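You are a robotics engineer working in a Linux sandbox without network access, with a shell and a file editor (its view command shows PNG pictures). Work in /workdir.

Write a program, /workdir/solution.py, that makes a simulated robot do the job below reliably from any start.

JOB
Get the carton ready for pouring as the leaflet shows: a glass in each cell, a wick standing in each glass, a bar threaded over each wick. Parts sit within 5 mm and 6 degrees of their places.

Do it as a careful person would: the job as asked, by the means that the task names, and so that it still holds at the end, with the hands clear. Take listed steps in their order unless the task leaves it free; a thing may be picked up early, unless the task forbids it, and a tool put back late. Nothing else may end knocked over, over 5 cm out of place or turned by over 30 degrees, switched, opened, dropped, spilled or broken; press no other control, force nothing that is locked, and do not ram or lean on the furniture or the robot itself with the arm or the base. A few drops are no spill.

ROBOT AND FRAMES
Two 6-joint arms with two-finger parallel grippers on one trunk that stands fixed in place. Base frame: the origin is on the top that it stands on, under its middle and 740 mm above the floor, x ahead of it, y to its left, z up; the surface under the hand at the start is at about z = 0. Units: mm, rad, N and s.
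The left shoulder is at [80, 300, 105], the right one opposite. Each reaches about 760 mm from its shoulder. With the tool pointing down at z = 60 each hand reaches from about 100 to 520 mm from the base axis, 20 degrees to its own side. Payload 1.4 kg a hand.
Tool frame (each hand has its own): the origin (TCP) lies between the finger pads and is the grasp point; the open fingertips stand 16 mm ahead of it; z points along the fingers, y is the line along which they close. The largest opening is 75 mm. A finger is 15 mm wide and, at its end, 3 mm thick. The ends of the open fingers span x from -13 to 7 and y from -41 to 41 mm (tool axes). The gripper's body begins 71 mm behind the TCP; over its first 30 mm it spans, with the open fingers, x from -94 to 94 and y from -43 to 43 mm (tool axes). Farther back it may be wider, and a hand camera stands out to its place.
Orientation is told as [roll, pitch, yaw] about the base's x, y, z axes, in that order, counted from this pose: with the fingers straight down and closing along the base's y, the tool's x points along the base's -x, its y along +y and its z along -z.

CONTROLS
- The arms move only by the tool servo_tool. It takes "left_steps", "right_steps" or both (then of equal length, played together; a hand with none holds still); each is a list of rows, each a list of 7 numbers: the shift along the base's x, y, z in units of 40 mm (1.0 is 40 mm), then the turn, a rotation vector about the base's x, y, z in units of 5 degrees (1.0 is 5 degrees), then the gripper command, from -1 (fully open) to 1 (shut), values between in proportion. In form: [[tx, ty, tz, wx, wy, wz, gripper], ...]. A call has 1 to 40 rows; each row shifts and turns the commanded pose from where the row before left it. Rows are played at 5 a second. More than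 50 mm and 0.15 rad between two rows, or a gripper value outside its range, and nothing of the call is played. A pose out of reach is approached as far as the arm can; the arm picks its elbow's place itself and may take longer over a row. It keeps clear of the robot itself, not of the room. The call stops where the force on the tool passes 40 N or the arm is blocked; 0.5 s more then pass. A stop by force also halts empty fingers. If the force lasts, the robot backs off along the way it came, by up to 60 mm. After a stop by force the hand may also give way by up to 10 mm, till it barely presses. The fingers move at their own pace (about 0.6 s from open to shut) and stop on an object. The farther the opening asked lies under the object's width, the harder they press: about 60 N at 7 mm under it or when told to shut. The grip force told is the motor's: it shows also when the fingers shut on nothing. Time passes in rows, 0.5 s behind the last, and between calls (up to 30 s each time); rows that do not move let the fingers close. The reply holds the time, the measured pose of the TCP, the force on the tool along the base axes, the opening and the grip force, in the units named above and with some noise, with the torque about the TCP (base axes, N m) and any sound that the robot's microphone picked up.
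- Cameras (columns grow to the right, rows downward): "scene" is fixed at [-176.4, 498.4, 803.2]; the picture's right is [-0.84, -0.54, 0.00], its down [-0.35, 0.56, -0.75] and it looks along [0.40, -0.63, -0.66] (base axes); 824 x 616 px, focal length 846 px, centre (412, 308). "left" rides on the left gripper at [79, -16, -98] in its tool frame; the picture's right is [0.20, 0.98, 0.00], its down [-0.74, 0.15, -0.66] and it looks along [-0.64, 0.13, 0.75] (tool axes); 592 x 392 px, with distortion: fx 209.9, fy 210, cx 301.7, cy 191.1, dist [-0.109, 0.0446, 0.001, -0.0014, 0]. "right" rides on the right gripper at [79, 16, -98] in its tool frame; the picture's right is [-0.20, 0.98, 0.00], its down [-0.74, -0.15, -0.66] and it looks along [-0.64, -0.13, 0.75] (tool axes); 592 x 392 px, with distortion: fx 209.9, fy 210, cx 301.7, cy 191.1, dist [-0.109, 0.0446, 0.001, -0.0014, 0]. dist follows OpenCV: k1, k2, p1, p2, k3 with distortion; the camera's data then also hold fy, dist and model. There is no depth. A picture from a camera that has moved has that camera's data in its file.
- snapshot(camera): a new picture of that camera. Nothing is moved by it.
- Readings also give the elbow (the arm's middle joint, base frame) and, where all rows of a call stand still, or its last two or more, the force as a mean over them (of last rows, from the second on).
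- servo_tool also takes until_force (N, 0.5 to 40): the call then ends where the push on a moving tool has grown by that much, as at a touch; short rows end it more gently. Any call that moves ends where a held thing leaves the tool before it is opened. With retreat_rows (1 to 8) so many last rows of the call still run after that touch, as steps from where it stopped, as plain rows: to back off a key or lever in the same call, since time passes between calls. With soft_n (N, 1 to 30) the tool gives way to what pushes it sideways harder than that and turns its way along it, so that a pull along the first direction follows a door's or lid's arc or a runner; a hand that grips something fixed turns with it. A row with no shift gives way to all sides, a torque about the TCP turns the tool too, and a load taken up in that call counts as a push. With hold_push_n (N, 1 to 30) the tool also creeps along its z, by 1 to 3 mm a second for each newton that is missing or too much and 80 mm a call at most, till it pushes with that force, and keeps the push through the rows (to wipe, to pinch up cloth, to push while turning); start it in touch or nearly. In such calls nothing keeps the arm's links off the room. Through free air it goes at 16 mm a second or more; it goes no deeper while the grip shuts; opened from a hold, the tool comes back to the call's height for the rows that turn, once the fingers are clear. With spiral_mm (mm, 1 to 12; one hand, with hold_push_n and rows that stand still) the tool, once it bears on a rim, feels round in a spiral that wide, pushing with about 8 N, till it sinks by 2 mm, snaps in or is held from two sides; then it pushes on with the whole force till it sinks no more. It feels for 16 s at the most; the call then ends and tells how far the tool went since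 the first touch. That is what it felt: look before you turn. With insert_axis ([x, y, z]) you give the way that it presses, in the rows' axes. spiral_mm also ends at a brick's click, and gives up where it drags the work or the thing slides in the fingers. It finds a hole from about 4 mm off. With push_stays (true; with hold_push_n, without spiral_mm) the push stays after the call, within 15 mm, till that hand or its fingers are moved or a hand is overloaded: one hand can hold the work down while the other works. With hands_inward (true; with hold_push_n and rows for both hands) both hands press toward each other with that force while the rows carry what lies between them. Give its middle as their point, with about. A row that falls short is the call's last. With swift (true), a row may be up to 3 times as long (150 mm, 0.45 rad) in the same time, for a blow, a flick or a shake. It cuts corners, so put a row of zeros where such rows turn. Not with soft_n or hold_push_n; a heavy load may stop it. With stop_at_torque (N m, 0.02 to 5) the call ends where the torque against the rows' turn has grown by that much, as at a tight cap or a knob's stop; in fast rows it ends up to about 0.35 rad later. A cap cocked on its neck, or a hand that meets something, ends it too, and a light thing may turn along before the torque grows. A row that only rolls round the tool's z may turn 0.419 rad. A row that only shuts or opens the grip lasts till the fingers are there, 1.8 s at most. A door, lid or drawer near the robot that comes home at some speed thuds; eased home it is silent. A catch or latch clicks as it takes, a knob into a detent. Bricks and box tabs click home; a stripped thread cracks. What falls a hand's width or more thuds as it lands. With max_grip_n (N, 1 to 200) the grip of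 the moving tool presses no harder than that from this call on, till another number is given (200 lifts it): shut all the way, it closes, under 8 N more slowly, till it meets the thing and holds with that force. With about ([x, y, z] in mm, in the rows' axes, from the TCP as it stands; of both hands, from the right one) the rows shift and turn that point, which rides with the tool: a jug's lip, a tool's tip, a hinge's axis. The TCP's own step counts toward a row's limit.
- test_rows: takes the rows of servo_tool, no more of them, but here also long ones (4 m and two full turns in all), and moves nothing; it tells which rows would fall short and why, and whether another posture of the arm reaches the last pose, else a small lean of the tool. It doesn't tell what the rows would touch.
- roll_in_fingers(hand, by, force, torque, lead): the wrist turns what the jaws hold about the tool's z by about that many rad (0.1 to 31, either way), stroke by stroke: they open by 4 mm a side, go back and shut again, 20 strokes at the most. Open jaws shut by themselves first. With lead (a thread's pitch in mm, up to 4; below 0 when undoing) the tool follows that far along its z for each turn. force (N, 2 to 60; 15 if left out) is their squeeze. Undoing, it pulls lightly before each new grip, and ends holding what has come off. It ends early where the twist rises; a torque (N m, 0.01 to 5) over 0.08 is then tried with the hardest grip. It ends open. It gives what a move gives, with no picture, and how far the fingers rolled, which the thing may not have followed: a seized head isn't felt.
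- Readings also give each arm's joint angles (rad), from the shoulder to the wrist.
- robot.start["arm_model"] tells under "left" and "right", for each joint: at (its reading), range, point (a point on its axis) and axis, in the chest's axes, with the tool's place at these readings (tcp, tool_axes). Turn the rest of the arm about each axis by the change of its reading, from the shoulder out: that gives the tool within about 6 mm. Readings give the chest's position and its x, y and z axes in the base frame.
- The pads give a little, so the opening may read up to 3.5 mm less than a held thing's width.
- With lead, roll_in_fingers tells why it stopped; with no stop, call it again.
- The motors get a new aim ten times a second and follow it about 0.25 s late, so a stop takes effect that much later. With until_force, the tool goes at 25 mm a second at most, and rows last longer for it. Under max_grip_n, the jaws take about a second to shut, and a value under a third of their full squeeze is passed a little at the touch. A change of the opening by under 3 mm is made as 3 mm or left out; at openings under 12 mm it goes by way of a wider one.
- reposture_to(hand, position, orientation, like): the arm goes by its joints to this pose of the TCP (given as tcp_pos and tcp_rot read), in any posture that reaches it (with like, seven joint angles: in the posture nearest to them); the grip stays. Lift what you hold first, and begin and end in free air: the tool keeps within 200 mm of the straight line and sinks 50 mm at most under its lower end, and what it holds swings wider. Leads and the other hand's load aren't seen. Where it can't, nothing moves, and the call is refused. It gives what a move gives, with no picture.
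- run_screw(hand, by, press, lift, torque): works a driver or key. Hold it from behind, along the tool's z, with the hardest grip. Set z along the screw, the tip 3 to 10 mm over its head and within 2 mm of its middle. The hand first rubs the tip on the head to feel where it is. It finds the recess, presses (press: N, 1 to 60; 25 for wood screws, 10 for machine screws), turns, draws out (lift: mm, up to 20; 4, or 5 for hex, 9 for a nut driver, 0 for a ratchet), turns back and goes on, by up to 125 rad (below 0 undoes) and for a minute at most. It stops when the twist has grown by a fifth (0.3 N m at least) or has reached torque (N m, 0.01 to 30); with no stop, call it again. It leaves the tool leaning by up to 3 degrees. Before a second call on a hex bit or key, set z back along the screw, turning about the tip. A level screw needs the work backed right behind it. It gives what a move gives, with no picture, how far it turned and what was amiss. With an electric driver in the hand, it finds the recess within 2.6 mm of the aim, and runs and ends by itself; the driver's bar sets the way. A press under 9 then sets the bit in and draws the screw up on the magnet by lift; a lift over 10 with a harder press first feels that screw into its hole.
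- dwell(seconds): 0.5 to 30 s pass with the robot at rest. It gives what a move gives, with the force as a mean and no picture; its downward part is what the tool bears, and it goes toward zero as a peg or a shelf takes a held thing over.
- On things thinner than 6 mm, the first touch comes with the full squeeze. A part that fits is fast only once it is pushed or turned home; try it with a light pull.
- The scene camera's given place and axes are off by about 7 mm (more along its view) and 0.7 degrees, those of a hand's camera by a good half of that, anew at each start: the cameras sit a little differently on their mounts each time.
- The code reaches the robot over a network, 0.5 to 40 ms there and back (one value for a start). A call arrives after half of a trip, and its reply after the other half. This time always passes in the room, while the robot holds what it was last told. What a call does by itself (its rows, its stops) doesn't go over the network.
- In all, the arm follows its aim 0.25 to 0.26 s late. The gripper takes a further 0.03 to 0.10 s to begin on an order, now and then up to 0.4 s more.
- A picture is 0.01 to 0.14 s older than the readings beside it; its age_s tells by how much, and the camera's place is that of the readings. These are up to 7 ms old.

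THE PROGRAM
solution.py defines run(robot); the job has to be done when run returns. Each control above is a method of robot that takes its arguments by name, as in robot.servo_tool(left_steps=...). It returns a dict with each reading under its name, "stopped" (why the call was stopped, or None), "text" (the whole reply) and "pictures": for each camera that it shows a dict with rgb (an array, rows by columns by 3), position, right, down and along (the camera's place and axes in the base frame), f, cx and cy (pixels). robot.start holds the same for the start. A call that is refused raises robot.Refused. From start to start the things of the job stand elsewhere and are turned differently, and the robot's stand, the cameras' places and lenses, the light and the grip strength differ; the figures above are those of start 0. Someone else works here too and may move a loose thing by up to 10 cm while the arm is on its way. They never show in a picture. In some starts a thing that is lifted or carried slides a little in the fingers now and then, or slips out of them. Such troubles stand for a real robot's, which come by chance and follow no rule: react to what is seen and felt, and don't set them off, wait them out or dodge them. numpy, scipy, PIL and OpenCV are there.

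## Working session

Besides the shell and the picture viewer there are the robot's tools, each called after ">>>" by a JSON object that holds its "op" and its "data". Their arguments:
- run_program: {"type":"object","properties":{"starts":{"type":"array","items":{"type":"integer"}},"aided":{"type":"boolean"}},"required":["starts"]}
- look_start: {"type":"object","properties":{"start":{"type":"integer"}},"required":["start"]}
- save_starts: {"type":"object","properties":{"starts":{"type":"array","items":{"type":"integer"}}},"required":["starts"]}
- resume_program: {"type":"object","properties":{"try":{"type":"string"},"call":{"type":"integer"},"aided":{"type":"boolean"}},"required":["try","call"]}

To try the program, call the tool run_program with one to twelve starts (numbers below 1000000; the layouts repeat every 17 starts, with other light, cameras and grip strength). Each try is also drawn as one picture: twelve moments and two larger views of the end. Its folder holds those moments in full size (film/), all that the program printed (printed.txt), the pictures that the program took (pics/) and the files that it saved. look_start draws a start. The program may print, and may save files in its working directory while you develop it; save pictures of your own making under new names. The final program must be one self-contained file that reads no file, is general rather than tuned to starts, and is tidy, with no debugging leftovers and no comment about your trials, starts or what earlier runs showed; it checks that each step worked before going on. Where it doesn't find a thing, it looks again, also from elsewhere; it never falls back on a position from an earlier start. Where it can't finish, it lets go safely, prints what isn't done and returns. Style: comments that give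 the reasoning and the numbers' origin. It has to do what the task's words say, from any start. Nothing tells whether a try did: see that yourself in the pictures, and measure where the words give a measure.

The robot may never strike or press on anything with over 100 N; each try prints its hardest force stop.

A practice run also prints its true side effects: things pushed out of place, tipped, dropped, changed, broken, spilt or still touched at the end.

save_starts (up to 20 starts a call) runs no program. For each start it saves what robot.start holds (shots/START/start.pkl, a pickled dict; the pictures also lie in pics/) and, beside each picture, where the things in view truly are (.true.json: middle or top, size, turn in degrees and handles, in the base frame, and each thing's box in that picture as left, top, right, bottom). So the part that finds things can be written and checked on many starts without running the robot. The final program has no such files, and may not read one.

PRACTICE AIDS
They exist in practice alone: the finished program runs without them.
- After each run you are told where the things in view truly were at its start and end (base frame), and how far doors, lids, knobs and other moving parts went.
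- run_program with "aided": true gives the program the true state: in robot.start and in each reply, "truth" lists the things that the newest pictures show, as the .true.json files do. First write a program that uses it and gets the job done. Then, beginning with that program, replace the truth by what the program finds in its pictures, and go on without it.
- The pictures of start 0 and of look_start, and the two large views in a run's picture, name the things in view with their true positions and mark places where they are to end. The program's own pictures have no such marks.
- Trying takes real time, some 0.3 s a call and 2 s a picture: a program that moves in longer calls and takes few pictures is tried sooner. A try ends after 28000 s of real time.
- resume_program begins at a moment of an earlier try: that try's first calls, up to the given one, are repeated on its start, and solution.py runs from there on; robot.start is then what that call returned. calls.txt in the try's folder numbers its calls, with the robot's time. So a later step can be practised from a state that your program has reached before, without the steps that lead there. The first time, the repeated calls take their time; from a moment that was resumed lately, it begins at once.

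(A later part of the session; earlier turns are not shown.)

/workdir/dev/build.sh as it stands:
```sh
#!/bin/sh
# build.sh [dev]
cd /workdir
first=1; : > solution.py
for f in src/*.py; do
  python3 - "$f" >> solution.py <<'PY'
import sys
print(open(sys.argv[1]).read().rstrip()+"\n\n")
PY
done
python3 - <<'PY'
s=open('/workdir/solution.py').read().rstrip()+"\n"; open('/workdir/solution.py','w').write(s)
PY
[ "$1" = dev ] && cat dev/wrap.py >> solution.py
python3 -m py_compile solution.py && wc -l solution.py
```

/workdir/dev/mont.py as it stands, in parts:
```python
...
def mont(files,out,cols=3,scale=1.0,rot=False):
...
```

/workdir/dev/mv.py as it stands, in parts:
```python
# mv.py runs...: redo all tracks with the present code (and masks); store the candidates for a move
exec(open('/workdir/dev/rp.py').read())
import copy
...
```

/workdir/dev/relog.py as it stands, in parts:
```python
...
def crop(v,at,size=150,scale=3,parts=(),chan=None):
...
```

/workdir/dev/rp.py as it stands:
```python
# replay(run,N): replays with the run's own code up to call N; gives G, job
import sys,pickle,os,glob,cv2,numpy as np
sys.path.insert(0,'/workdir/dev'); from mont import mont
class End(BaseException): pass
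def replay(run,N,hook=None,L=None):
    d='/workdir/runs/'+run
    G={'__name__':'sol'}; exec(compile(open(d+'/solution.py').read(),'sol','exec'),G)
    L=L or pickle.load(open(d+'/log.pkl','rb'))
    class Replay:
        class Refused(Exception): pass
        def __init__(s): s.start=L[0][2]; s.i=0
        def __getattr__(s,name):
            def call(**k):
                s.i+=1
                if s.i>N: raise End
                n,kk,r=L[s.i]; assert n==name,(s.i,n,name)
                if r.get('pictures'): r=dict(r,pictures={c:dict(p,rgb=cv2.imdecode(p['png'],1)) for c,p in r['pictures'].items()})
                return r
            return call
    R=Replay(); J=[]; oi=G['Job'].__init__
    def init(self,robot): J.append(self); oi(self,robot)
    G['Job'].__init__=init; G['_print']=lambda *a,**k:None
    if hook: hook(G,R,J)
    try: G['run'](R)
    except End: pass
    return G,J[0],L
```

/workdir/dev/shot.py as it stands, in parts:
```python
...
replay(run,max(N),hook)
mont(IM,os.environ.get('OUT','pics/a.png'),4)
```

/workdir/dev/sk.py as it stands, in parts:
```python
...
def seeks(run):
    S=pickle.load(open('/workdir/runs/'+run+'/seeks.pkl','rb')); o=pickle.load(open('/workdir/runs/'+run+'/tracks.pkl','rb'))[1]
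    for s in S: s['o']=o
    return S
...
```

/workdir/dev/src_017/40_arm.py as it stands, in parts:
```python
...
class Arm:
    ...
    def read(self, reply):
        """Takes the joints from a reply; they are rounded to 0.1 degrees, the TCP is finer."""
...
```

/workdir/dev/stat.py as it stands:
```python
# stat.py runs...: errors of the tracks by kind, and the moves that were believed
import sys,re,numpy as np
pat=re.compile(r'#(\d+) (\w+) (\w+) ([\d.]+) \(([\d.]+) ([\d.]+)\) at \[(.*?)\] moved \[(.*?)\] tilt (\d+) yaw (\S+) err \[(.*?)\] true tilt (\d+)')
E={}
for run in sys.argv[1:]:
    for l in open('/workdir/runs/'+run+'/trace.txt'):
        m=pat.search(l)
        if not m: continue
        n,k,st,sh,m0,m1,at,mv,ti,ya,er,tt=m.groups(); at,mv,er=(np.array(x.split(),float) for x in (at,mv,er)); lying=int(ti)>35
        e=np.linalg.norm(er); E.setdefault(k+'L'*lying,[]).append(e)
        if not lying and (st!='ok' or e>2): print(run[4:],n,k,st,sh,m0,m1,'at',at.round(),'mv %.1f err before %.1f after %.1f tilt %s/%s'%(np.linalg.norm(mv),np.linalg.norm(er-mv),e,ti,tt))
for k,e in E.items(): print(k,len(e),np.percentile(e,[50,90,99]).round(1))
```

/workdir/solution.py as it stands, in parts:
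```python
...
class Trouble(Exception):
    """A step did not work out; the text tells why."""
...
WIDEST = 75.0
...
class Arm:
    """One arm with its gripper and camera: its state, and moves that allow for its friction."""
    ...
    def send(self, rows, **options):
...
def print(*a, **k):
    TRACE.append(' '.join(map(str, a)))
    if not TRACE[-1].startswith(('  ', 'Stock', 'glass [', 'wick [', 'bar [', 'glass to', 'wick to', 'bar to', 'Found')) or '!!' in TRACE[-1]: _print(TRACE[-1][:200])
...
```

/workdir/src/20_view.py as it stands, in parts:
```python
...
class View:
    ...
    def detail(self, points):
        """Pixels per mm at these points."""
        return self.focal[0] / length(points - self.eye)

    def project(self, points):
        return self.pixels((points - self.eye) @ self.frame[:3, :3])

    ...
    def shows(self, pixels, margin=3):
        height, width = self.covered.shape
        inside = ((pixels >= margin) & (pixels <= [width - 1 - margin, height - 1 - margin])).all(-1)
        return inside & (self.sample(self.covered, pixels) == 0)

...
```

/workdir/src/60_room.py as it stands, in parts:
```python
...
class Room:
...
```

View /workdir/runs/018_start60/film.png

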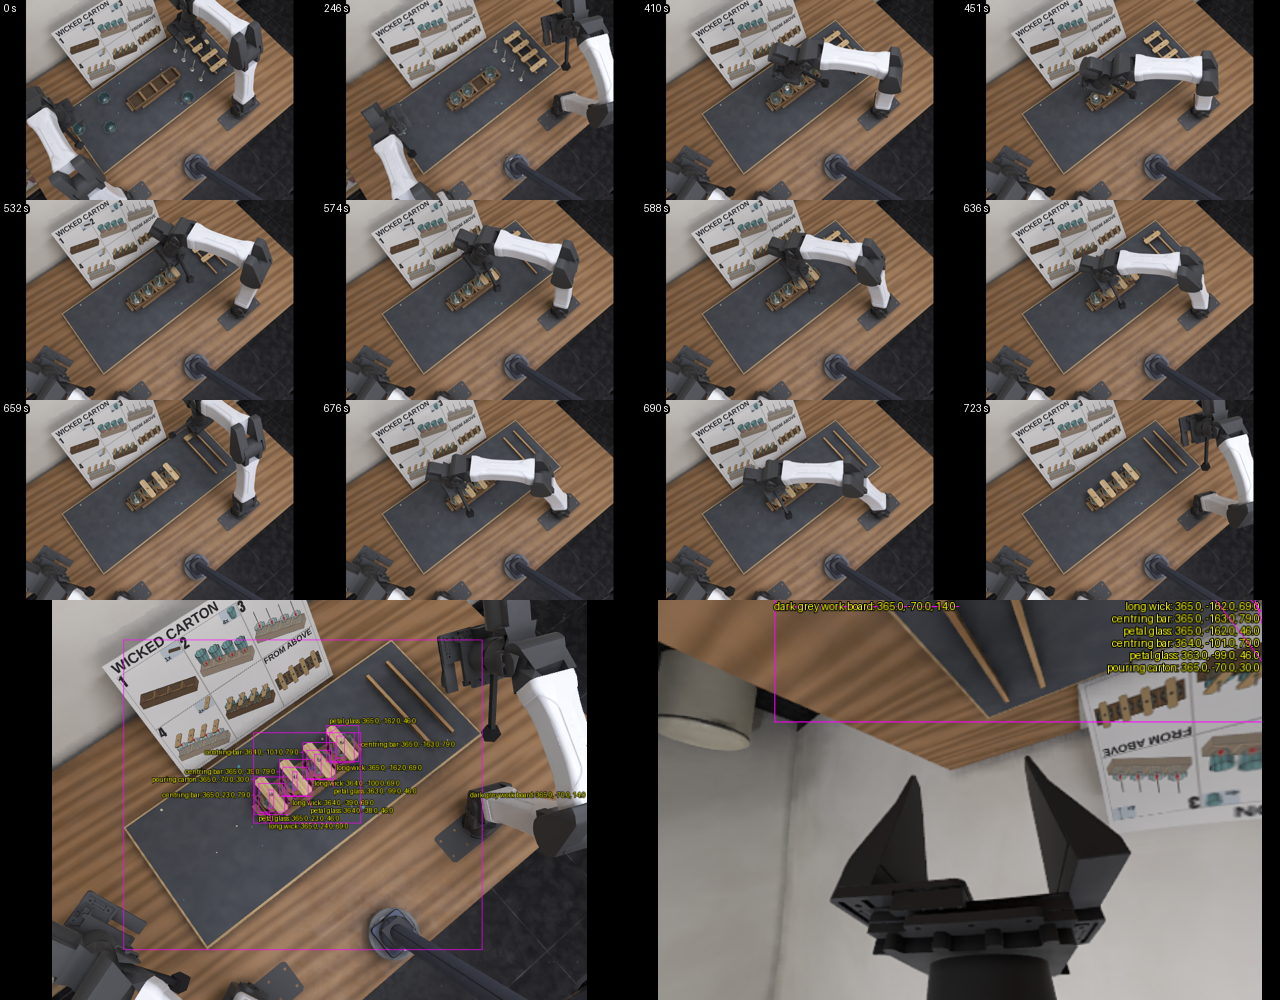

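```bash
cd /workdir && python3 dev/stat.py 018_start51 018_start53 018_start56 018_start57 018_start58 018_start60; for s in 51 53 56 57 58 60; do grep Stock runs/018_start$s/trace.txt | tail -1 | tr -d "[]()',"; grep -c "fault" runs/018_start$s/trace.txt; done
```

```text
start53 202 glass MOVED 0.89 0.54 0.65 at [-11.  29.  88.] mv 2.7 err before 3.1 after 0.6 tilt 6/6
start57 488 bar MOVED 0.82 0.40 0.75 at [ -2.  93. 125.] mv 4.5 err before 5.1 after 1.1 tilt 10/10
start60 71 glass LOST 0.02 0.02 0.04 at [-34. 245.  43.] mv 0.0 err before 75.9 after 75.9 tilt 0/0
glass 348 [0.5 1.  1.5]
wick 359 [0.5 0.9 1.2]
bar 337 [0.5 1.  1.4]
Stock: glass -0.6 93.9 46.1 0.2 glass 0.6 31.3 46.0 0.2 glass 0.1 -93.9 45.9 0.4 glass 0.1 -31.3 45.9 0.7 wick -0.5 92.7 69.1 0.3 wick -0.8 -93.7 68.9 0.6 wick -0.5 30.8 69.2 0.1 wick 0.2 -32.2 69.0 0.1 bar 0.2 -31.4 79.0 0.2 bar -0.3 -93.2 79.1 0.5 bar -0.1 31.0 79.1 0.5 bar -0.3 93.8 79.1 0.2
12
Stock: glass -1.2 30.5 45.9 0.4 glass 0.2 -93.0 46.0 1.3 glass -1.0 95.0 45.9 0.9 glass -0.3 -31.0 45.9 0.9 wick -0.7 -92.5 69.1 0.4 wick -1.2 -31.2 69.0 0.7 wick -0.7 94.1 69.3 0.5 wick -1.6 31.3 69.3 0.3 bar -0.3 -93.0 79.2 0.5 bar -0.2 -30.8 79.1 0.2 bar -0.4 30.7 79.0 0.2 bar 0.2 94.4 79.0 0.6
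12
Stock: glass 0.5 -30.7 45.9 0.2 glass 0.5 -92.7 45.9 0.3 glass 0.6 93.0 46.0 0.6 glass 0.9 31.6 45.8 0.6 wick -0.0 93.2 69.1 0.4 wick -1.1 32.3 69.2 0.3 wick -0.5 -31.4 69.2 0.3 wick 0.2 -93.3 69.0 0.5 bar 0.4 -30.4 78.9 0.2 bar 1.0 -93.2 79.1 0.3 bar -0.4 31.3 78.9 0.4 bar 1.1 92.6 79.0 0.3
12
Stock: glass 0.2 93.5 45.9 1.3 glass -0.6 -32.0 45.8 0.2 glass -0.3 30.8 45.8 0.2 glass 0.5 -91.8 45.9 1.6 wick -0.7 31.6 69.0 0.4 wick -0.4 -92.3 68.9 0.2 wick -0.7 92.8 69.1 0.6 wick -1.3 -32.1 69.0 0.5 bar 0.0 -31.3 79.0 0.2 bar 0.8 -92.5 79.0 0.5 bar 0.5 31.5 79.0 0.2 bar 0.6 92.9 79.1 0.2
12
Stock: glass -0.5 -30.5 45.9 0.7 glass 0.3 92.7 46.1 0.8 glass -0.4 31.1 45.9 0.6 glass 0.5 -93.6 45.9 0.6 wick -0.7 31.3 69.5 0.5 wick -1.2 -92.4 69.0 0.6 wick -0.6 -31.1 69.2 0.3 wick -0.3 93.2 69.2 0.2 bar -0.0 -92.4 79.2 0.8 bar -0.6 31.0 79.1 0.5 bar -0.1 -32.0 79.0 0.3 bar 0.4 93.1 79.3 0.9
12
Stock: glass -2.0 -29.3 46.0 0.6 glass -0.6 -92.0 46.0 0.5 glass -1.2 32.4 45.9 1.7 wick -1.0 31.1 69.0 0.2 wick -1.0 -92.5 69.2 0.6 wick -2.1 -29.7 69.1 0.6 wick -0.6 93.8 68.9 0.4 bar 0.0 -92.6 79.0 0.7 bar -0.6 -30.6 79.0 0.6 bar -0.2 31.0 78.9 0.3 bar 0.1 93.4 78.9 0.6 glass 0.5 93.5 45.8 0.3
13
```

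```bash
cd /workdir && grep -H "Trouble\|!!\|Giving\|gone" runs/01[3-8]*/trace.txt | sed 's/runs\///; s/\/trace.txt//' | cut -c1-190
```

```text
013_start11:Trouble: no arm can take the glass
013_start11:Trouble: no arm can take the glass
013_start11:Trouble: no arm can take the glass
013_start11:Trouble: no arm can take the glass
013_start11:Trouble: no arm can take the glass
013_start11:Trouble: no arm can take the glass
013_start11:Trouble: no arm can take the glass
013_start11:Trouble: no arm can take the glass
013_start16:Trouble: no arm can take the glass
013_start16:Trouble: no arm can take the glass
013_start16:Trouble: no arm can take the glass
013_start16:Trouble: no arm can take the glass
013_start16:Trouble: no arm can take the glass
013_start16:Trouble: no arm can take the glass
013_start16:Trouble: no arm can take the glass
013_start16:Trouble: no arm can take the glass
013_start5:Trouble: the glass is not where it should be
014_start12:Trouble: the glass is not where it should be
014_start14:Trouble: the glass is not where it should be
014_start16:Trouble: the glass is not where it should be
014_start3:Trouble: the glass has slid too far to go there
014_start3:Trouble: the glass is not where it should be
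016_start28:Trouble: the glass is not where it should be
016_start28:Trouble: the glass has slid too far to go there
016_start28:Trouble: the left arm cannot reach there
016_start31:Trouble: the glass is not seen in the fingers
016_start31:Trouble: the glass has slid too far to go there
016_start31:  !! call 555 stopped: stopped in row 8 (right hand): the held thing left the tool; the commanded pose is now the measured one
016_start31:Trouble: the right arm stopped in row 8 (right hand): the held thing left the tool; the commanded pose is now the measured one
016_start33:  !! call 41 stopped: stopped in row 34 (left hand): the force on the tool passed its limit at 46 N (the readings are from after the stop); the commanded pose is now the measured
016_start33:Trouble: the left arm stopped in row 34 (left hand): the force on the tool passed its limit at 46 N (the readings are from after the stop); the commanded pose is now the measured
016_start33:  !! call 62 stopped: stopped in row 12 (left hand): the force on the tool passed its limit at 42 N (the readings are from after the stop); the commanded pose is now the measured
016_start33:Trouble: the left arm stopped in row 12 (left hand): the force on the tool passed its limit at 42 N (the readings are from after the stop); the commanded pose is now the measured
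016_start35:Trouble: the glass is not where it should be
016_start35:Trouble: the glass is not where it should be
016_start35:Trouble: the glass is not where it should be
016_start35:Trouble: the glass is not where it should be
016_start35:Giving up: too many steps have failed
016_start42:Trouble: the glass is not where it should be
016_start42:Trouble: the glass is not seen in the fingers
016_start42:Trouble: the glass has slid too far to go there
017_start47:Trouble: the glass is not where it should be
018_start60:Trouble: the glass is not where it should be
```

```bash
cd /workdir && cat > dev/inject.py <<'E'

# ---- development: lets parts go in mid-air, to test the recovery ----
_play = Arm.play_rows
DROPS = {'glass': 1, 'wick': 1, 'bar': 1}; RNG = []
def play_dropping(self, commands):
    if not RNG: RNG.append(np.random.default_rng(int(abs(np.array(ROBOT.start['pictures']['scene']['position']).sum()) * 1000)))
    if self.held and DROPS[str(self.held)] and len(commands) > 5 and np.ptp(np.array(commands), axis=0).max() > 0.03:
        k = RNG[0].geometric(1 / 70)
        if k < len(commands):
            DROPS[str(self.held)] -= 1
            _play(self, commands[:k + 1])
            g = float(np.clip(1 - 2 * (self.gap + 12) / WIDEST, -1, 1))
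            print('!! call', len(ROBOT.log), 'dropping', self.held, (self.tool @ self.hold)[:3, 3].round())
            self.send([[0] * 6 + [g]] * 4); self.send([[0] * 6 + [1]] * 8)
            raise Trouble('injected drop')
    return _play(self, commands)
Arm.play_rows = play_dropping
E
dev/build.sh dev && cat dev/inject.py >> solution.py && python3 -m py_compile solution.py
```

```text
2071 solution.py
```

>>> {"op": "run_program", "data": {"starts": [61,63,66,68,69,70], "aided": true}}

```text
start 61: the simulator could not run this start; take another

start 63: the program ran to its end; ended at 693 s after 413 calls; force stops 0; side effects: none; picture: runs/019_start63/film.png
truly, at the start (base frame, mm): petal glass middle [226.0, 187.0, 43.0], turned 150.0 degrees; long wick middle [275.0, -315.0, 59.0], turned -90.0 degrees; centring bar middle [275.0, -415.0, 28.0], turned -90.0 degrees; petal glass middle [266.0, -92.0, 43.0], turned 178.0 degrees; long wick middle [335.0, -315.0, 59.0], turned -90.0 degrees; centring bar middle [335.0, -415.0, 28.0], turned -90.0 degrees; petal glass middle [503.0, 184.0, 43.0], turned -166.0 degrees; long wick middle [395.0, -315.0, 59.0], turned -90.0 degrees; centring bar middle [395.0, -415.0, 28.0], turned -90.0 degrees; petal glass middle [444.0, -164.0, 43.0], turned 33.0 degrees; long wick middle [455.0, -315.0, 59.0], turned -90.0 degrees; centring bar middle [455.0, -415.0, 28.0], turned -90.0 degrees; pouring carton middle [365.0, -120.0, 30.0], turned -90.0 degrees; dark grey work board middle [365.0, -120.0, 14.0], turned -90.0 degrees; wicking leaflet middle [638.0, -129.0, 133.0], turned -90.0 degrees
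truly, at the end (base frame, mm): petal glass middle [365.0, -27.0, 46.0], turned 90.0 degrees; long wick middle [338.0, -242.0, 56.0], turned -70.0 degrees; centring bar middle [275.0, -415.0, 28.0], turned -90.0 degrees; petal glass middle [365.0, -213.0, 46.0], turned 135.0 degrees; long wick middle [365.0, -151.0, 69.0], turned -64.0 degrees; centring bar middle [335.0, -415.0, 28.0], turned -90.0 degrees; petal glass middle [365.0, -150.0, 46.0], turned -135.0 degrees; long wick middle [364.0, -212.0, 69.0], turned -76.0 degrees; centring bar middle [395.0, -415.0, 28.0], turned -90.0 degrees; petal glass middle [365.0, -89.0, 46.0], turned 45.0 degrees; long wick middle [364.0, -90.0, 69.0], turned -53.0 degrees; centring bar middle [455.0, -415.0, 28.0], turned -90.0 degrees; pouring carton middle [365.0, -120.0, 30.0], turned -90.0 degrees; dark grey work board middle [365.0, -120.0, 14.0], turned -90.0 degrees; wicking leaflet middle [638.0, -129.0, 133.0], turned -90.0 degrees
!! call 82 dropping glass [ 76. -45.  62.]
Trouble: injected drop
!! call 248 dropping wick [ -54. -131.  132.]
Trouble: injected drop
Trouble: no arm can take the wick
Trouble: no arm can take the wick
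Trouble: no arm can take the wick
Trouble: no arm can take the wick
Trouble: no arm can take the wick
Trouble: no arm can take the wick
Trouble: no arm can take the wick
Trouble: no arm can take the wick
Giving up: too many steps have failed
Not done: cell 1 from the rack has no well placed bar.
Not done: cell 2 from the rack has no well placed bar.
Not done: cell 3 from the rack has no well placed bar.
Not done: cell 4 from the rack has no well placed wick, bar.
calls 414 pictures 205 clock 693.4 cpu 376

start 66: the program ran to its end; ended at 924 s after 580 calls; force stops 0; side effects: none; picture: runs/019_start66/film.png
truly, at the start (base frame, mm): petal glass middle [339.0, 198.0, 43.0], turned -64.0 degrees; long wick middle [275.0, -315.0, 59.0], turned -90.0 degrees; centring bar middle [275.0, -415.0, 28.0], turned -90.0 degrees; petal glass middle [209.0, -190.0, 43.0], turned 16.0 degrees; long wick middle [335.0, -315.0, 59.0], turned -90.0 degrees; centring bar middle [335.0, -415.0, 28.0], turned -90.0 degrees; petal glass middle [505.0, 232.0, 43.0], turned 49.0 degrees; long wick middle [395.0, -315.0, 59.0], turned -90.0 degrees; centring bar middle [395.0, -415.0, 28.0], turned -90.0 degrees; petal glass middle [477.0, -47.0, 43.0], turned 170.0 degrees; long wick middle [455.0, -315.0, 59.0], turned -90.0 degrees; centring bar middle [455.0, -415.0, 28.0], turned -90.0 degrees; pouring carton middle [365.0, -120.0, 30.0], turned -90.0 degrees; dark grey work board middle [365.0, -120.0, 14.0], turned -90.0 degrees; wicking leaflet middle [635.0, -120.0, 133.0], turned -90.0 degrees
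truly, at the end (base frame, mm): petal glass middle [364.0, -89.0, 46.0], turned -135.0 degrees; long wick middle [367.0, -213.0, 69.0], turned -75.0 degrees; centring bar middle [366.0, -213.0, 79.0], turned 0.0 degrees; petal glass middle [367.0, -213.0, 46.0], turned 0.0 degrees; long wick middle [365.0, -151.0, 69.0], turned -58.0 degrees; centring bar middle [365.0, -151.0, 79.0], turned 0.0 degrees; petal glass middle [365.0, -150.0, 46.0], turned -1.0 degrees; long wick middle [366.0, -90.0, 69.0], turned -52.0 degrees; centring bar middle [365.0, -90.0, 79.0], turned 0.0 degrees; petal glass middle [365.0, -28.0, 46.0], turned -135.0 degrees; long wick middle [365.0, -28.0, 69.0], turned -34.0 degrees; centring bar middle [365.0, -27.0, 79.0], turned 0.0 degrees; pouring carton middle [365.0, -120.0, 30.0], turned -90.0 degrees; dark grey work board middle [365.0, -120.0, 14.0], turned -90.0 degrees; wicking leaflet middle [635.0, -120.0, 133.0], turned -90.0 degrees
!! call 45 dropping glass [-158.  -73.   58.]
Trouble: injected drop
!! call 232 dropping wick [ -90. -195.   62.]
Trouble: injected drop
calls 581 pictures 302 clock 923.9 cpu 349

start 68: the program ran to its end; ended at 968 s after 579 calls; force stops 0; side effects: none; picture: runs/019_start68/film.png
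truly, at the start (base frame, mm): petal glass middle [248.0, 32.0, 43.0], turned -2.0 degrees; long wick middle [225.0, -365.0, 59.0], turned -90.0 degrees; centring bar middle [225.0, -465.0, 28.0], turned -90.0 degrees; petal glass middle [156.0, 25.0, 43.0], turned 49.0 degrees; long wick middle [285.0, -365.0, 59.0], turned -90.0 degrees; centring bar middle [285.0, -465.0, 28.0], turned -90.0 degrees; petal glass middle [313.0, 172.0, 43.0], turned 80.0 degrees; long wick middle [345.0, -365.0, 59.0], turned -90.0 degrees; centring bar middle [345.0, -465.0, 28.0], turned -90.0 degrees; petal glass middle [410.0, -97.0, 43.0], turned -88.0 degrees; long wick middle [405.0, -365.0, 59.0], turned -90.0 degrees; centring bar middle [405.0, -465.0, 28.0], turned -90.0 degrees; pouring carton middle [315.0, -170.0, 30.0], turned -90.0 degrees; dark grey work board middle [315.0, -170.0, 14.0], turned -90.0 degrees; wicking leaflet middle [590.0, -198.0, 133.0], turned -90.0 degrees
truly, at the end (base frame, mm): petal glass middle [314.0, -200.0, 46.0], turned 45.0 degrees; long wick middle [315.0, -263.0, 69.0], turned -71.0 degrees; centring bar middle [256.0, -429.0, 28.0], turned -86.0 degrees; petal glass middle [314.0, -138.0, 46.0], turned 46.0 degrees; long wick middle [315.0, -138.0, 69.0], turned -45.0 degrees; centring bar middle [285.0, -465.0, 28.0], turned -90.0 degrees; petal glass middle [314.0, -77.0, 46.0], turned 90.0 degrees; long wick middle [315.0, -77.0, 69.0], turned -36.0 degrees; centring bar middle [315.0, -263.0, 79.0], turned 0.0 degrees; petal glass middle [315.0, -263.0, 46.0], turned 46.0 degrees; long wick middle [314.0, -200.0, 69.0], turned -42.0 degrees; centring bar middle [315.0, -139.0, 79.0], turned 0.0 degrees; pouring carton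 middle [315.0, -170.0, 30.0], turned -90.0 degrees; dark grey work board middle [315.0, -170.0, 14.0], turned -90.0 degrees; wicking leaflet middle [590.0, -198.0, 133.0], turned -90.0 degrees
!! call 95 dropping glass [-56.  -6. 111.]
Trouble: injected drop
!! call 477 dropping bar [ -57. -260.   66.]
Trouble: injected drop
Trouble: no arm can take the bar
Trouble: no arm can take the bar
Trouble: no arm can take the bar
Trouble: no arm can take the bar
Trouble: no arm can take the bar
Trouble: no arm can take the bar
Trouble: no arm can take the bar
Trouble: no arm can take the bar
Giving up: too many steps have failed
Not done: cell 2 from the rack has no well placed bar.
Not done: cell 4 from the rack has no well placed bar.
calls 580 pictures 275 clock 967.9 cpu 351

start 69: the program ran to its end; ended at 1259 s after 647 calls; force stops 0; side effects: none; picture: runs/019_start69/film.png
truly, at the start (base frame, mm): petal glass middle [219.0, 134.0, 43.0], turned 166.0 degrees; long wick middle [275.0, -315.0, 59.0], turned -90.0 degrees; centring bar middle [275.0, -415.0, 28.0], turned -90.0 degrees; petal glass middle [278.0, -164.0, 43.0], turned -120.0 degrees; long wick middle [335.0, -315.0, 59.0], turned -90.0 degrees; centring bar middle [335.0, -415.0, 28.0], turned -90.0 degrees; petal glass middle [389.0, 207.0, 43.0], turned 160.0 degrees; long wick middle [395.0, -315.0, 59.0], turned -90.0 degrees; centring bar middle [395.0, -415.0, 28.0], turned -90.0 degrees; petal glass middle [494.0, -183.0, 43.0], turned -73.0 degrees; long wick middle [455.0, -315.0, 59.0], turned -90.0 degrees; centring bar middle [455.0, -415.0, 28.0], turned -90.0 degrees; pouring carton middle [365.0, -120.0, 30.0], turned -90.0 degrees; dark grey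 work board middle [365.0, -120.0, 14.0], turned -90.0 degrees; wicking leaflet middle [640.0, -129.0, 133.0], turned -91.0 degrees
truly, at the end (base frame, mm): petal glass middle [365.0, -89.0, 46.0], turned 91.0 degrees; long wick middle [364.0, -213.0, 69.0], turned -83.0 degrees; centring bar middle [275.0, -415.0, 28.0], turned -90.0 degrees; petal glass middle [365.0, -212.0, 46.0], turned -90.0 degrees; long wick middle [431.0, -164.0, 22.0], turned -71.0 degrees; centring bar middle [335.0, -415.0, 28.0], turned -90.0 degrees; petal glass middle [366.0, -25.0, 46.0], turned -44.0 degrees; long wick middle [366.0, -151.0, 69.0], turned -56.0 degrees; centring bar middle [395.0, -415.0, 28.0], turned -90.0 degrees; petal glass middle [365.0, -150.0, 46.0], turned 90.0 degrees; long wick middle [365.0, -89.0, 69.0], turned -67.0 degrees; centring bar middle [455.0, -415.0, 28.0], turned -90.0 degrees; pouring carton middle [365.0, -120.0, 30.0], turned -90.0 degrees; dark grey work board middle [365.0, -120.0, 14.0], turned -90.0 degrees; wicking leaflet middle [640.0, -129.0, 133.0], turned -91.0 degrees
!! call 48 dropping glass [-20. -97.  92.]
Trouble: injected drop
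Trouble: the glass is not where it should be
!! call 277 dropping wick [ 11. -79. 151.]
Trouble: injected drop
Giving up: too many steps have failed
Not done: cell 1 from the rack has no well placed bar.
Not done: cell 2 from the rack has no well placed bar.
Not done: cell 3 from the rack has no well placed bar.
Not done: cell 4 from the rack has no well placed wick, bar.
calls 648 pictures 316 clock 1258.7 cpu 408

start 70: the program ran to its end; ended at 631 s after 388 calls; force stops 0; side effects: none; picture: runs/019_start70/film.png
truly, at the start (base frame, mm): petal glass middle [307.0, 159.0, 43.0], turned -54.0 degrees; long wick middle [275.0, -415.0, 59.0], turned -90.0 degrees; centring bar middle [275.0, -515.0, 28.0], turned -90.0 degrees; petal glass middle [263.0, -29.0, 43.0], turned -115.0 degrees; long wick middle [335.0, -415.0, 59.0], turned -90.0 degrees; centring bar middle [335.0, -515.0, 28.0], turned -90.0 degrees; petal glass middle [402.0, 127.0, 43.0], turned -130.0 degrees; long wick middle [395.0, -415.0, 59.0], turned -90.0 degrees; centring bar middle [395.0, -515.0, 28.0], turned -90.0 degrees; petal glass middle [463.0, -79.0, 43.0], turned 75.0 degrees; long wick middle [455.0, -415.0, 59.0], turned -90.0 degrees; centring bar middle [455.0, -515.0, 28.0], turned -90.0 degrees; pouring carton middle [365.0, -220.0, 30.0], turned -90.0 degrees; dark grey work board middle [365.0, -220.0, 14.0], turned -90.0 degrees
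truly, at the end (base frame, mm): petal glass middle [365.0, -127.0, 46.0], turned 135.0 degrees; long wick middle [368.0, -369.0, 18.0], turned -94.0 degrees; centring bar middle [275.0, -515.0, 28.0], turned -90.0 degrees; petal glass middle [366.0, -312.0, 46.0], turned -180.0 degrees; long wick middle [364.0, -189.0, 69.0], turned -51.0 degrees; centring bar middle [335.0, -515.0, 28.0], turned -90.0 degrees; petal glass middle [364.0, -189.0, 46.0], turned -90.0 degrees; long wick middle [366.0, -251.0, 69.0], turned -66.0 degrees; centring bar middle [395.0, -515.0, 28.0], turned -90.0 degrees; petal glass middle [366.0, -250.0, 46.0], turned 45.0 degrees; long wick middle [366.0, -313.0, 69.0], turned -72.0 degrees; centring bar middle [455.0, -515.0, 28.0], turned -90.0 degrees; pouring carton middle [365.0, -220.0, 30.0], turned -90.0 degrees; dark grey work board middle [365.0, -220.0, 14.0], turned -90.0 degrees; wicking leaflet middle [635.0, -220.0, 133.0], turned -90.0 degrees
!! call 136 dropping glass [ 0. 93. 51.]
Trouble: injected drop
!! call 261 dropping wick [ -61. -143.  126.]
Trouble: injected drop
Trouble: no arm can take the wick
Trouble: no arm can take the wick
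Trouble: no arm can take the wick
Trouble: no arm can take the wick
Trouble: no arm can take the wick
Trouble: no arm can take the wick
Trouble: no arm can take the wick
Trouble: no arm can take the wick
Giving up: too many steps have failed
Not done: cell 1 from the rack has no well placed bar.
Not done: cell 2 from the rack has no well placed bar.
Not done: cell 3 from the rack has no well placed bar.
Not done: cell 4 from the rack has no well placed wick, bar.
calls 389 pictures 192 clock 631.0 cpu 410
```

```bash
cd /workdir && for s in 63 68 69 70; do echo == $s; grep -A14 "dropping \(wick\|bar\)" runs/019_start$s/trace.txt | cut -c1-200 | grep -v "^    #.* ok"; done; grep Found runs/019_start69/trace.txt | tail -12 | cut -c1-150; ls runs/019_start63/pics | tail -8; ls runs/019_start63/film; cat dev/mont.py
```

```text
== 63
!! call 248 dropping wick [ -54. -131.  132.]
Trouble: injected drop
Found []
Found [('wick', [191.0, 97.5, 5.8], 1.67, 0.29)]
wick [ -30.1 -195.1   59. ] right 0.6 fault inf
      settle (1.5, 2.5, 0.05) calls 1 from [  1.   -0.3 -12.1   1.4   3.7  -0.1] to [-0.3 -0.5  0.   0.3  0.7 -0.6] worst 0.4
      settle (1.5, 1, 0.04) calls 1 from [ -0.3  -0.6 -24.8   0.6  10.1  -0.5] to [ 0.1 -0.6 -0.5 -0.3  0.3  1.1] worst 0.5
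== 68
!! call 477 dropping bar [ -57. -260.   66.]
Trouble: injected drop
Found [('bar', [-59.0, -259.5, 27.2], 0.26, 0.62)]
bar [  30.4 -295.1   28. ] right 0.9 fault inf
      settle (1.5, 2.5, 0.05) calls 1 from [  1.   -1.7 -11.    1.5   3.3   0. ] to [ 0.7  0.1 -0.5  0.4  0.2 -0.6] worst 0.5
      settle (1.5, 1, 0.04) calls 1 from [  0.9   0.2 -16.1   2.7   4.5  -0.5] to [-0.1 -1.  -0.9  0.7  0.2 -0.2] worst 0.9
== 69
!! call 277 dropping wick [ 11. -79. 151.]
Trouble: injected drop
Found []
Found []
wick [  29.7 -194.8   59.3] right 0.6 fault inf
      settle (1.5, 2.5, 0.05) calls 1 from [ -0.1   0.  -11.1   0.3   3.5   0.3] to [-0.2  0.2  0.2  0.3  0.3 -0.9] worst 0.2
      settle (1.5, 1, 0.04) calls 1 from [ -0.3  -0.3 -25.2   0.6   8.5  -1. ] to [ 0.9 -0.5  0.8 -0.2 -0.3  0.4] worst 0.8
== 70
!! call 261 dropping wick [ -61. -143.  126.]
Trouble: injected drop
Found [('wick', [3.0, -149.1, 18.7], 1.67, 0.39)]
wick [ -30.1 -195.1   59.1] right 0.6 fault inf
      settle (1.5, 2.5, 0.05) calls 1 from [  0.3  -0.6 -11.5   1.5   3.4   0.6] to [-0.1 -0.4  0.1  0.3  0.2 -0.7] worst 0.3
      settle (1.5, 1, 0.04) calls 2 from [  0.1  -0.2 -25.3   3.9   8.6  -0.7] to [ 0.2  0.1  1.  -0.  -0.4 -0.1] worst 1.0
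Found [('wick', [-29.8, -195.0, 58.9], 0.0, 0.66), ('wick', [30.2, -195.1, 59.0], 0.0, 0.65), ('wick', [-89.8, -194.8, 59.0], 0.0, 0.63), ('wick', [90
Found [('bar', [-89.9, -295.0, 28.1], 0.0, 0.73), ('bar', [-29.8, -295.0, 27.9], 0.0, 0.69), ('bar', [30.1, -295.0, 28.0], 0.0, 0.67), ('bar', [90.4, 
Found [('glass', [108.5, 4.9, 43.0], 0.0, 0.61)]
Found []
Found []
Found []
Found []
Found []
Found []
Found []
Found []
Found []
435_scene.json
435_scene.png
437_right.json
437_right.png
438_scene.json
438_scene.png
441_right.json
441_right.png
00_0s.png
01_106s.png
02_219s.png
03_286s.png
04_335s.png
05_517s.png
06_531s.png
07_575s.png
08_595s.png
09_631s.png
10_655s.png
11_693s.png
import sys,cv2,numpy as np
def mont(files,out,cols=3,scale=1.0,rot=False):
    ims=[]
    for f in files:
        im=cv2.imread(f) if isinstance(f,str) else f.copy()
        if rot: im=im[::-1,::-1].copy()
        if scale!=1: im=cv2.resize(im,None,fx=scale,fy=scale,interpolation=cv2.INTER_CUBIC if scale>1 else cv2.INTER_AREA)
        if isinstance(f,str): cv2.putText(im,f.split('/')[-1][:-4],(4,14),0,0.5,(0,255,255),1)
        ims.append(im)
    h=max(i.shape[0] for i in ims); w=max(i.shape[1] for i in ims)
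    rows=(len(ims)+cols-1)//cols
    M=np.zeros((rows*h,cols*w,3),np.uint8)
    for k,i in enumerate(ims): M[k//cols*h:k//cols*h+i.shape[0],k%cols*w:k%cols*w+i.shape[1]]=i
    cv2.imwrite(out,M)
if __name__=='__main__':
    mont(sys.argv[4:],sys.argv[1],int(sys.argv[2]),float(sys.argv[3]))
```

```bash
cd /workdir && cat > dev/crop.py <<'E'
# crop.py run lo hi x y z size: crops round a point (board frame) from the views of calls lo..hi
exec(open('/workdir/dev/rp.py').read())
run=sys.argv[1]; lo,hi=map(int,sys.argv[2:4]); P=np.array(sys.argv[4:7],float); S=float(sys.argv[7]); IM=[]
def hook(G,R,J):
    def add(v):
        if lo<=R.i<=hi and v.shows(v.project(P)):
            size=int(np.clip(S*v.detail(P),60,380)); px=np.round(v.project(P))
            im=cv2.resize(cv2.getRectSubPix(v.rgb[...,::-1].copy(),(size,size),tuple(map(float,px))),(300,300),interpolation=cv2.INTER_CUBIC)
            cv2.putText(im,'%d %.2f'%(R.i,v.detail(P)),(4,16),0,.55,(0,255,255),1); IM.append(im)
        return v
    ol=G['Room'].look; oo=G['Room'].overview
    G['Room'].look=lambda s,a:add(ol(s,a)); G['Room'].overview=lambda s,a:add(oo(s,a))
    if os.environ.get('FAST',1):
        os_=G['Room'].seek
replay(run,hi,hook)
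mont(IM[:5],os.environ.get('OUT','pics/a.png'),5)
E
export OMP_NUM_THREADS=1
(OUT=pics/c1.png python3 dev/crop.py 019_start63 250 268 -27 -122 56 170; OUT=pics/c3.png python3 dev/crop.py 019_start69 279 297 66 -44 22 170) & (OUT=pics/c2.png python3 dev/crop.py 019_start68 479 497 -59 -259 28 170;  OUT=pics/c4.png python3 dev/crop.py 019_start70 263 281 3 -149 18 170); wait; python3 dev/mont.py pics/a.png 1 1 pics/c1.png pics/c2.png pics/c3.png pics/c4.png
```

```text
(no output)
```

View /workdir/pics/a.png

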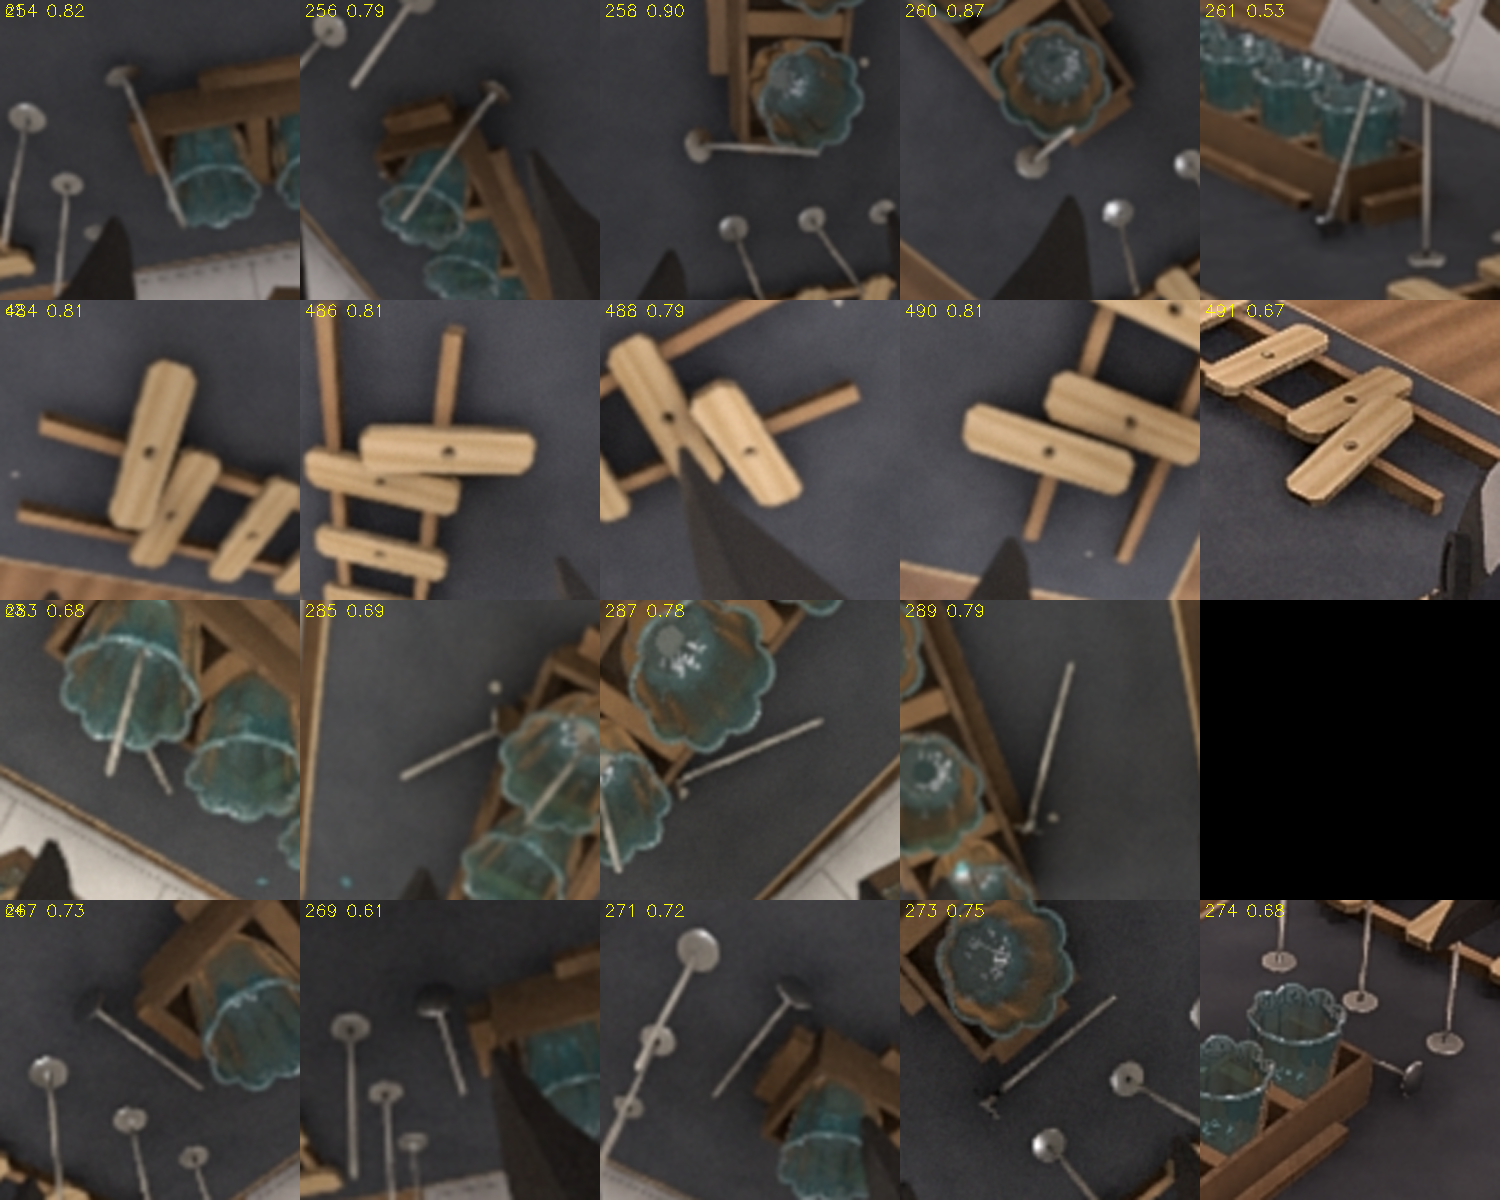

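```bash
cd /workdir && mkdir -p dev/drops && cat >> dev/wrap.py <<'E'
_seek = Room.seek
SEEKS = []
def seek_logged(self, views, low, high, dropped=False):
    if self.parts and len(self.parts) < 12 and len(SEEKS) < 8:
        C = [t for l in ROBOT.log for t in l[2].get('truth') or [] if t['name'] == 'pouring carton']
        T = [t for l in ROBOT.log[-24:] for t in l[2].get('truth') or []]
        SEEKS.append(dict(n=len(ROBOT.log), low=low, high=high, dropped=dropped, leaflet=(self.leaflet.frame, self.leaflet.size), origin=C and np.array(C[0]['centre']) * [1, 1, 0], truth=T,
            parts=[(type(p).__name__, p.frame.copy()) for p in self.parts], errors=[(a.linkage.errors.copy(), a.joints.copy()) for a in self.arms],
            views=[dict(png=cv2.imencode('.png', v.rgb)[1], focal=v.focal, centre=v.centre, distortion=v.distortion, frame=v.frame, covered=cv2.imencode('.png', v.covered)[1], grey=v.grey) for v in views]))
        if 'Replay' not in type(ROBOT.r).__name__: pickle.dump(SEEKS, open('seeks.pkl', 'wb'))
    return _seek(self, views, low, high, dropped)
Room.seek = seek_logged
E
cat > dev/mkdrop.py <<'E'
exec(open('/workdir/dev/rp.py').read())
src=open('/workdir/dev/wrap.py').read(); src=src[src.index('_seek = Room.seek'):]
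for a in sys.argv[1:]:
    run,N=a.split(':')
    G,job,L=replay(run,int(N),lambda G,R,J:exec(src,G))
    pickle.dump(G['SEEKS'],open('/workdir/runs/'+run+'/seeks.pkl','wb')); print(run,[(s['n'],s['dropped']) for s in G['SEEKS']])
E
export OMP_NUM_THREADS=1
python3 dev/mkdrop.py 019_start63:320 019_start68:500 019_start66:270 & python3 dev/mkdrop.py 019_start69:340 019_start70:290 016_start31:590; wait
```

```text
019_start69 [(101, True), (291, True), (327, False)]
019_start70 [(275, True)]
016_start31 [(568, True)]
019_start63 [(262, True), (298, False)]
019_start68 [(110, True), (492, True)]
019_start66 []
```

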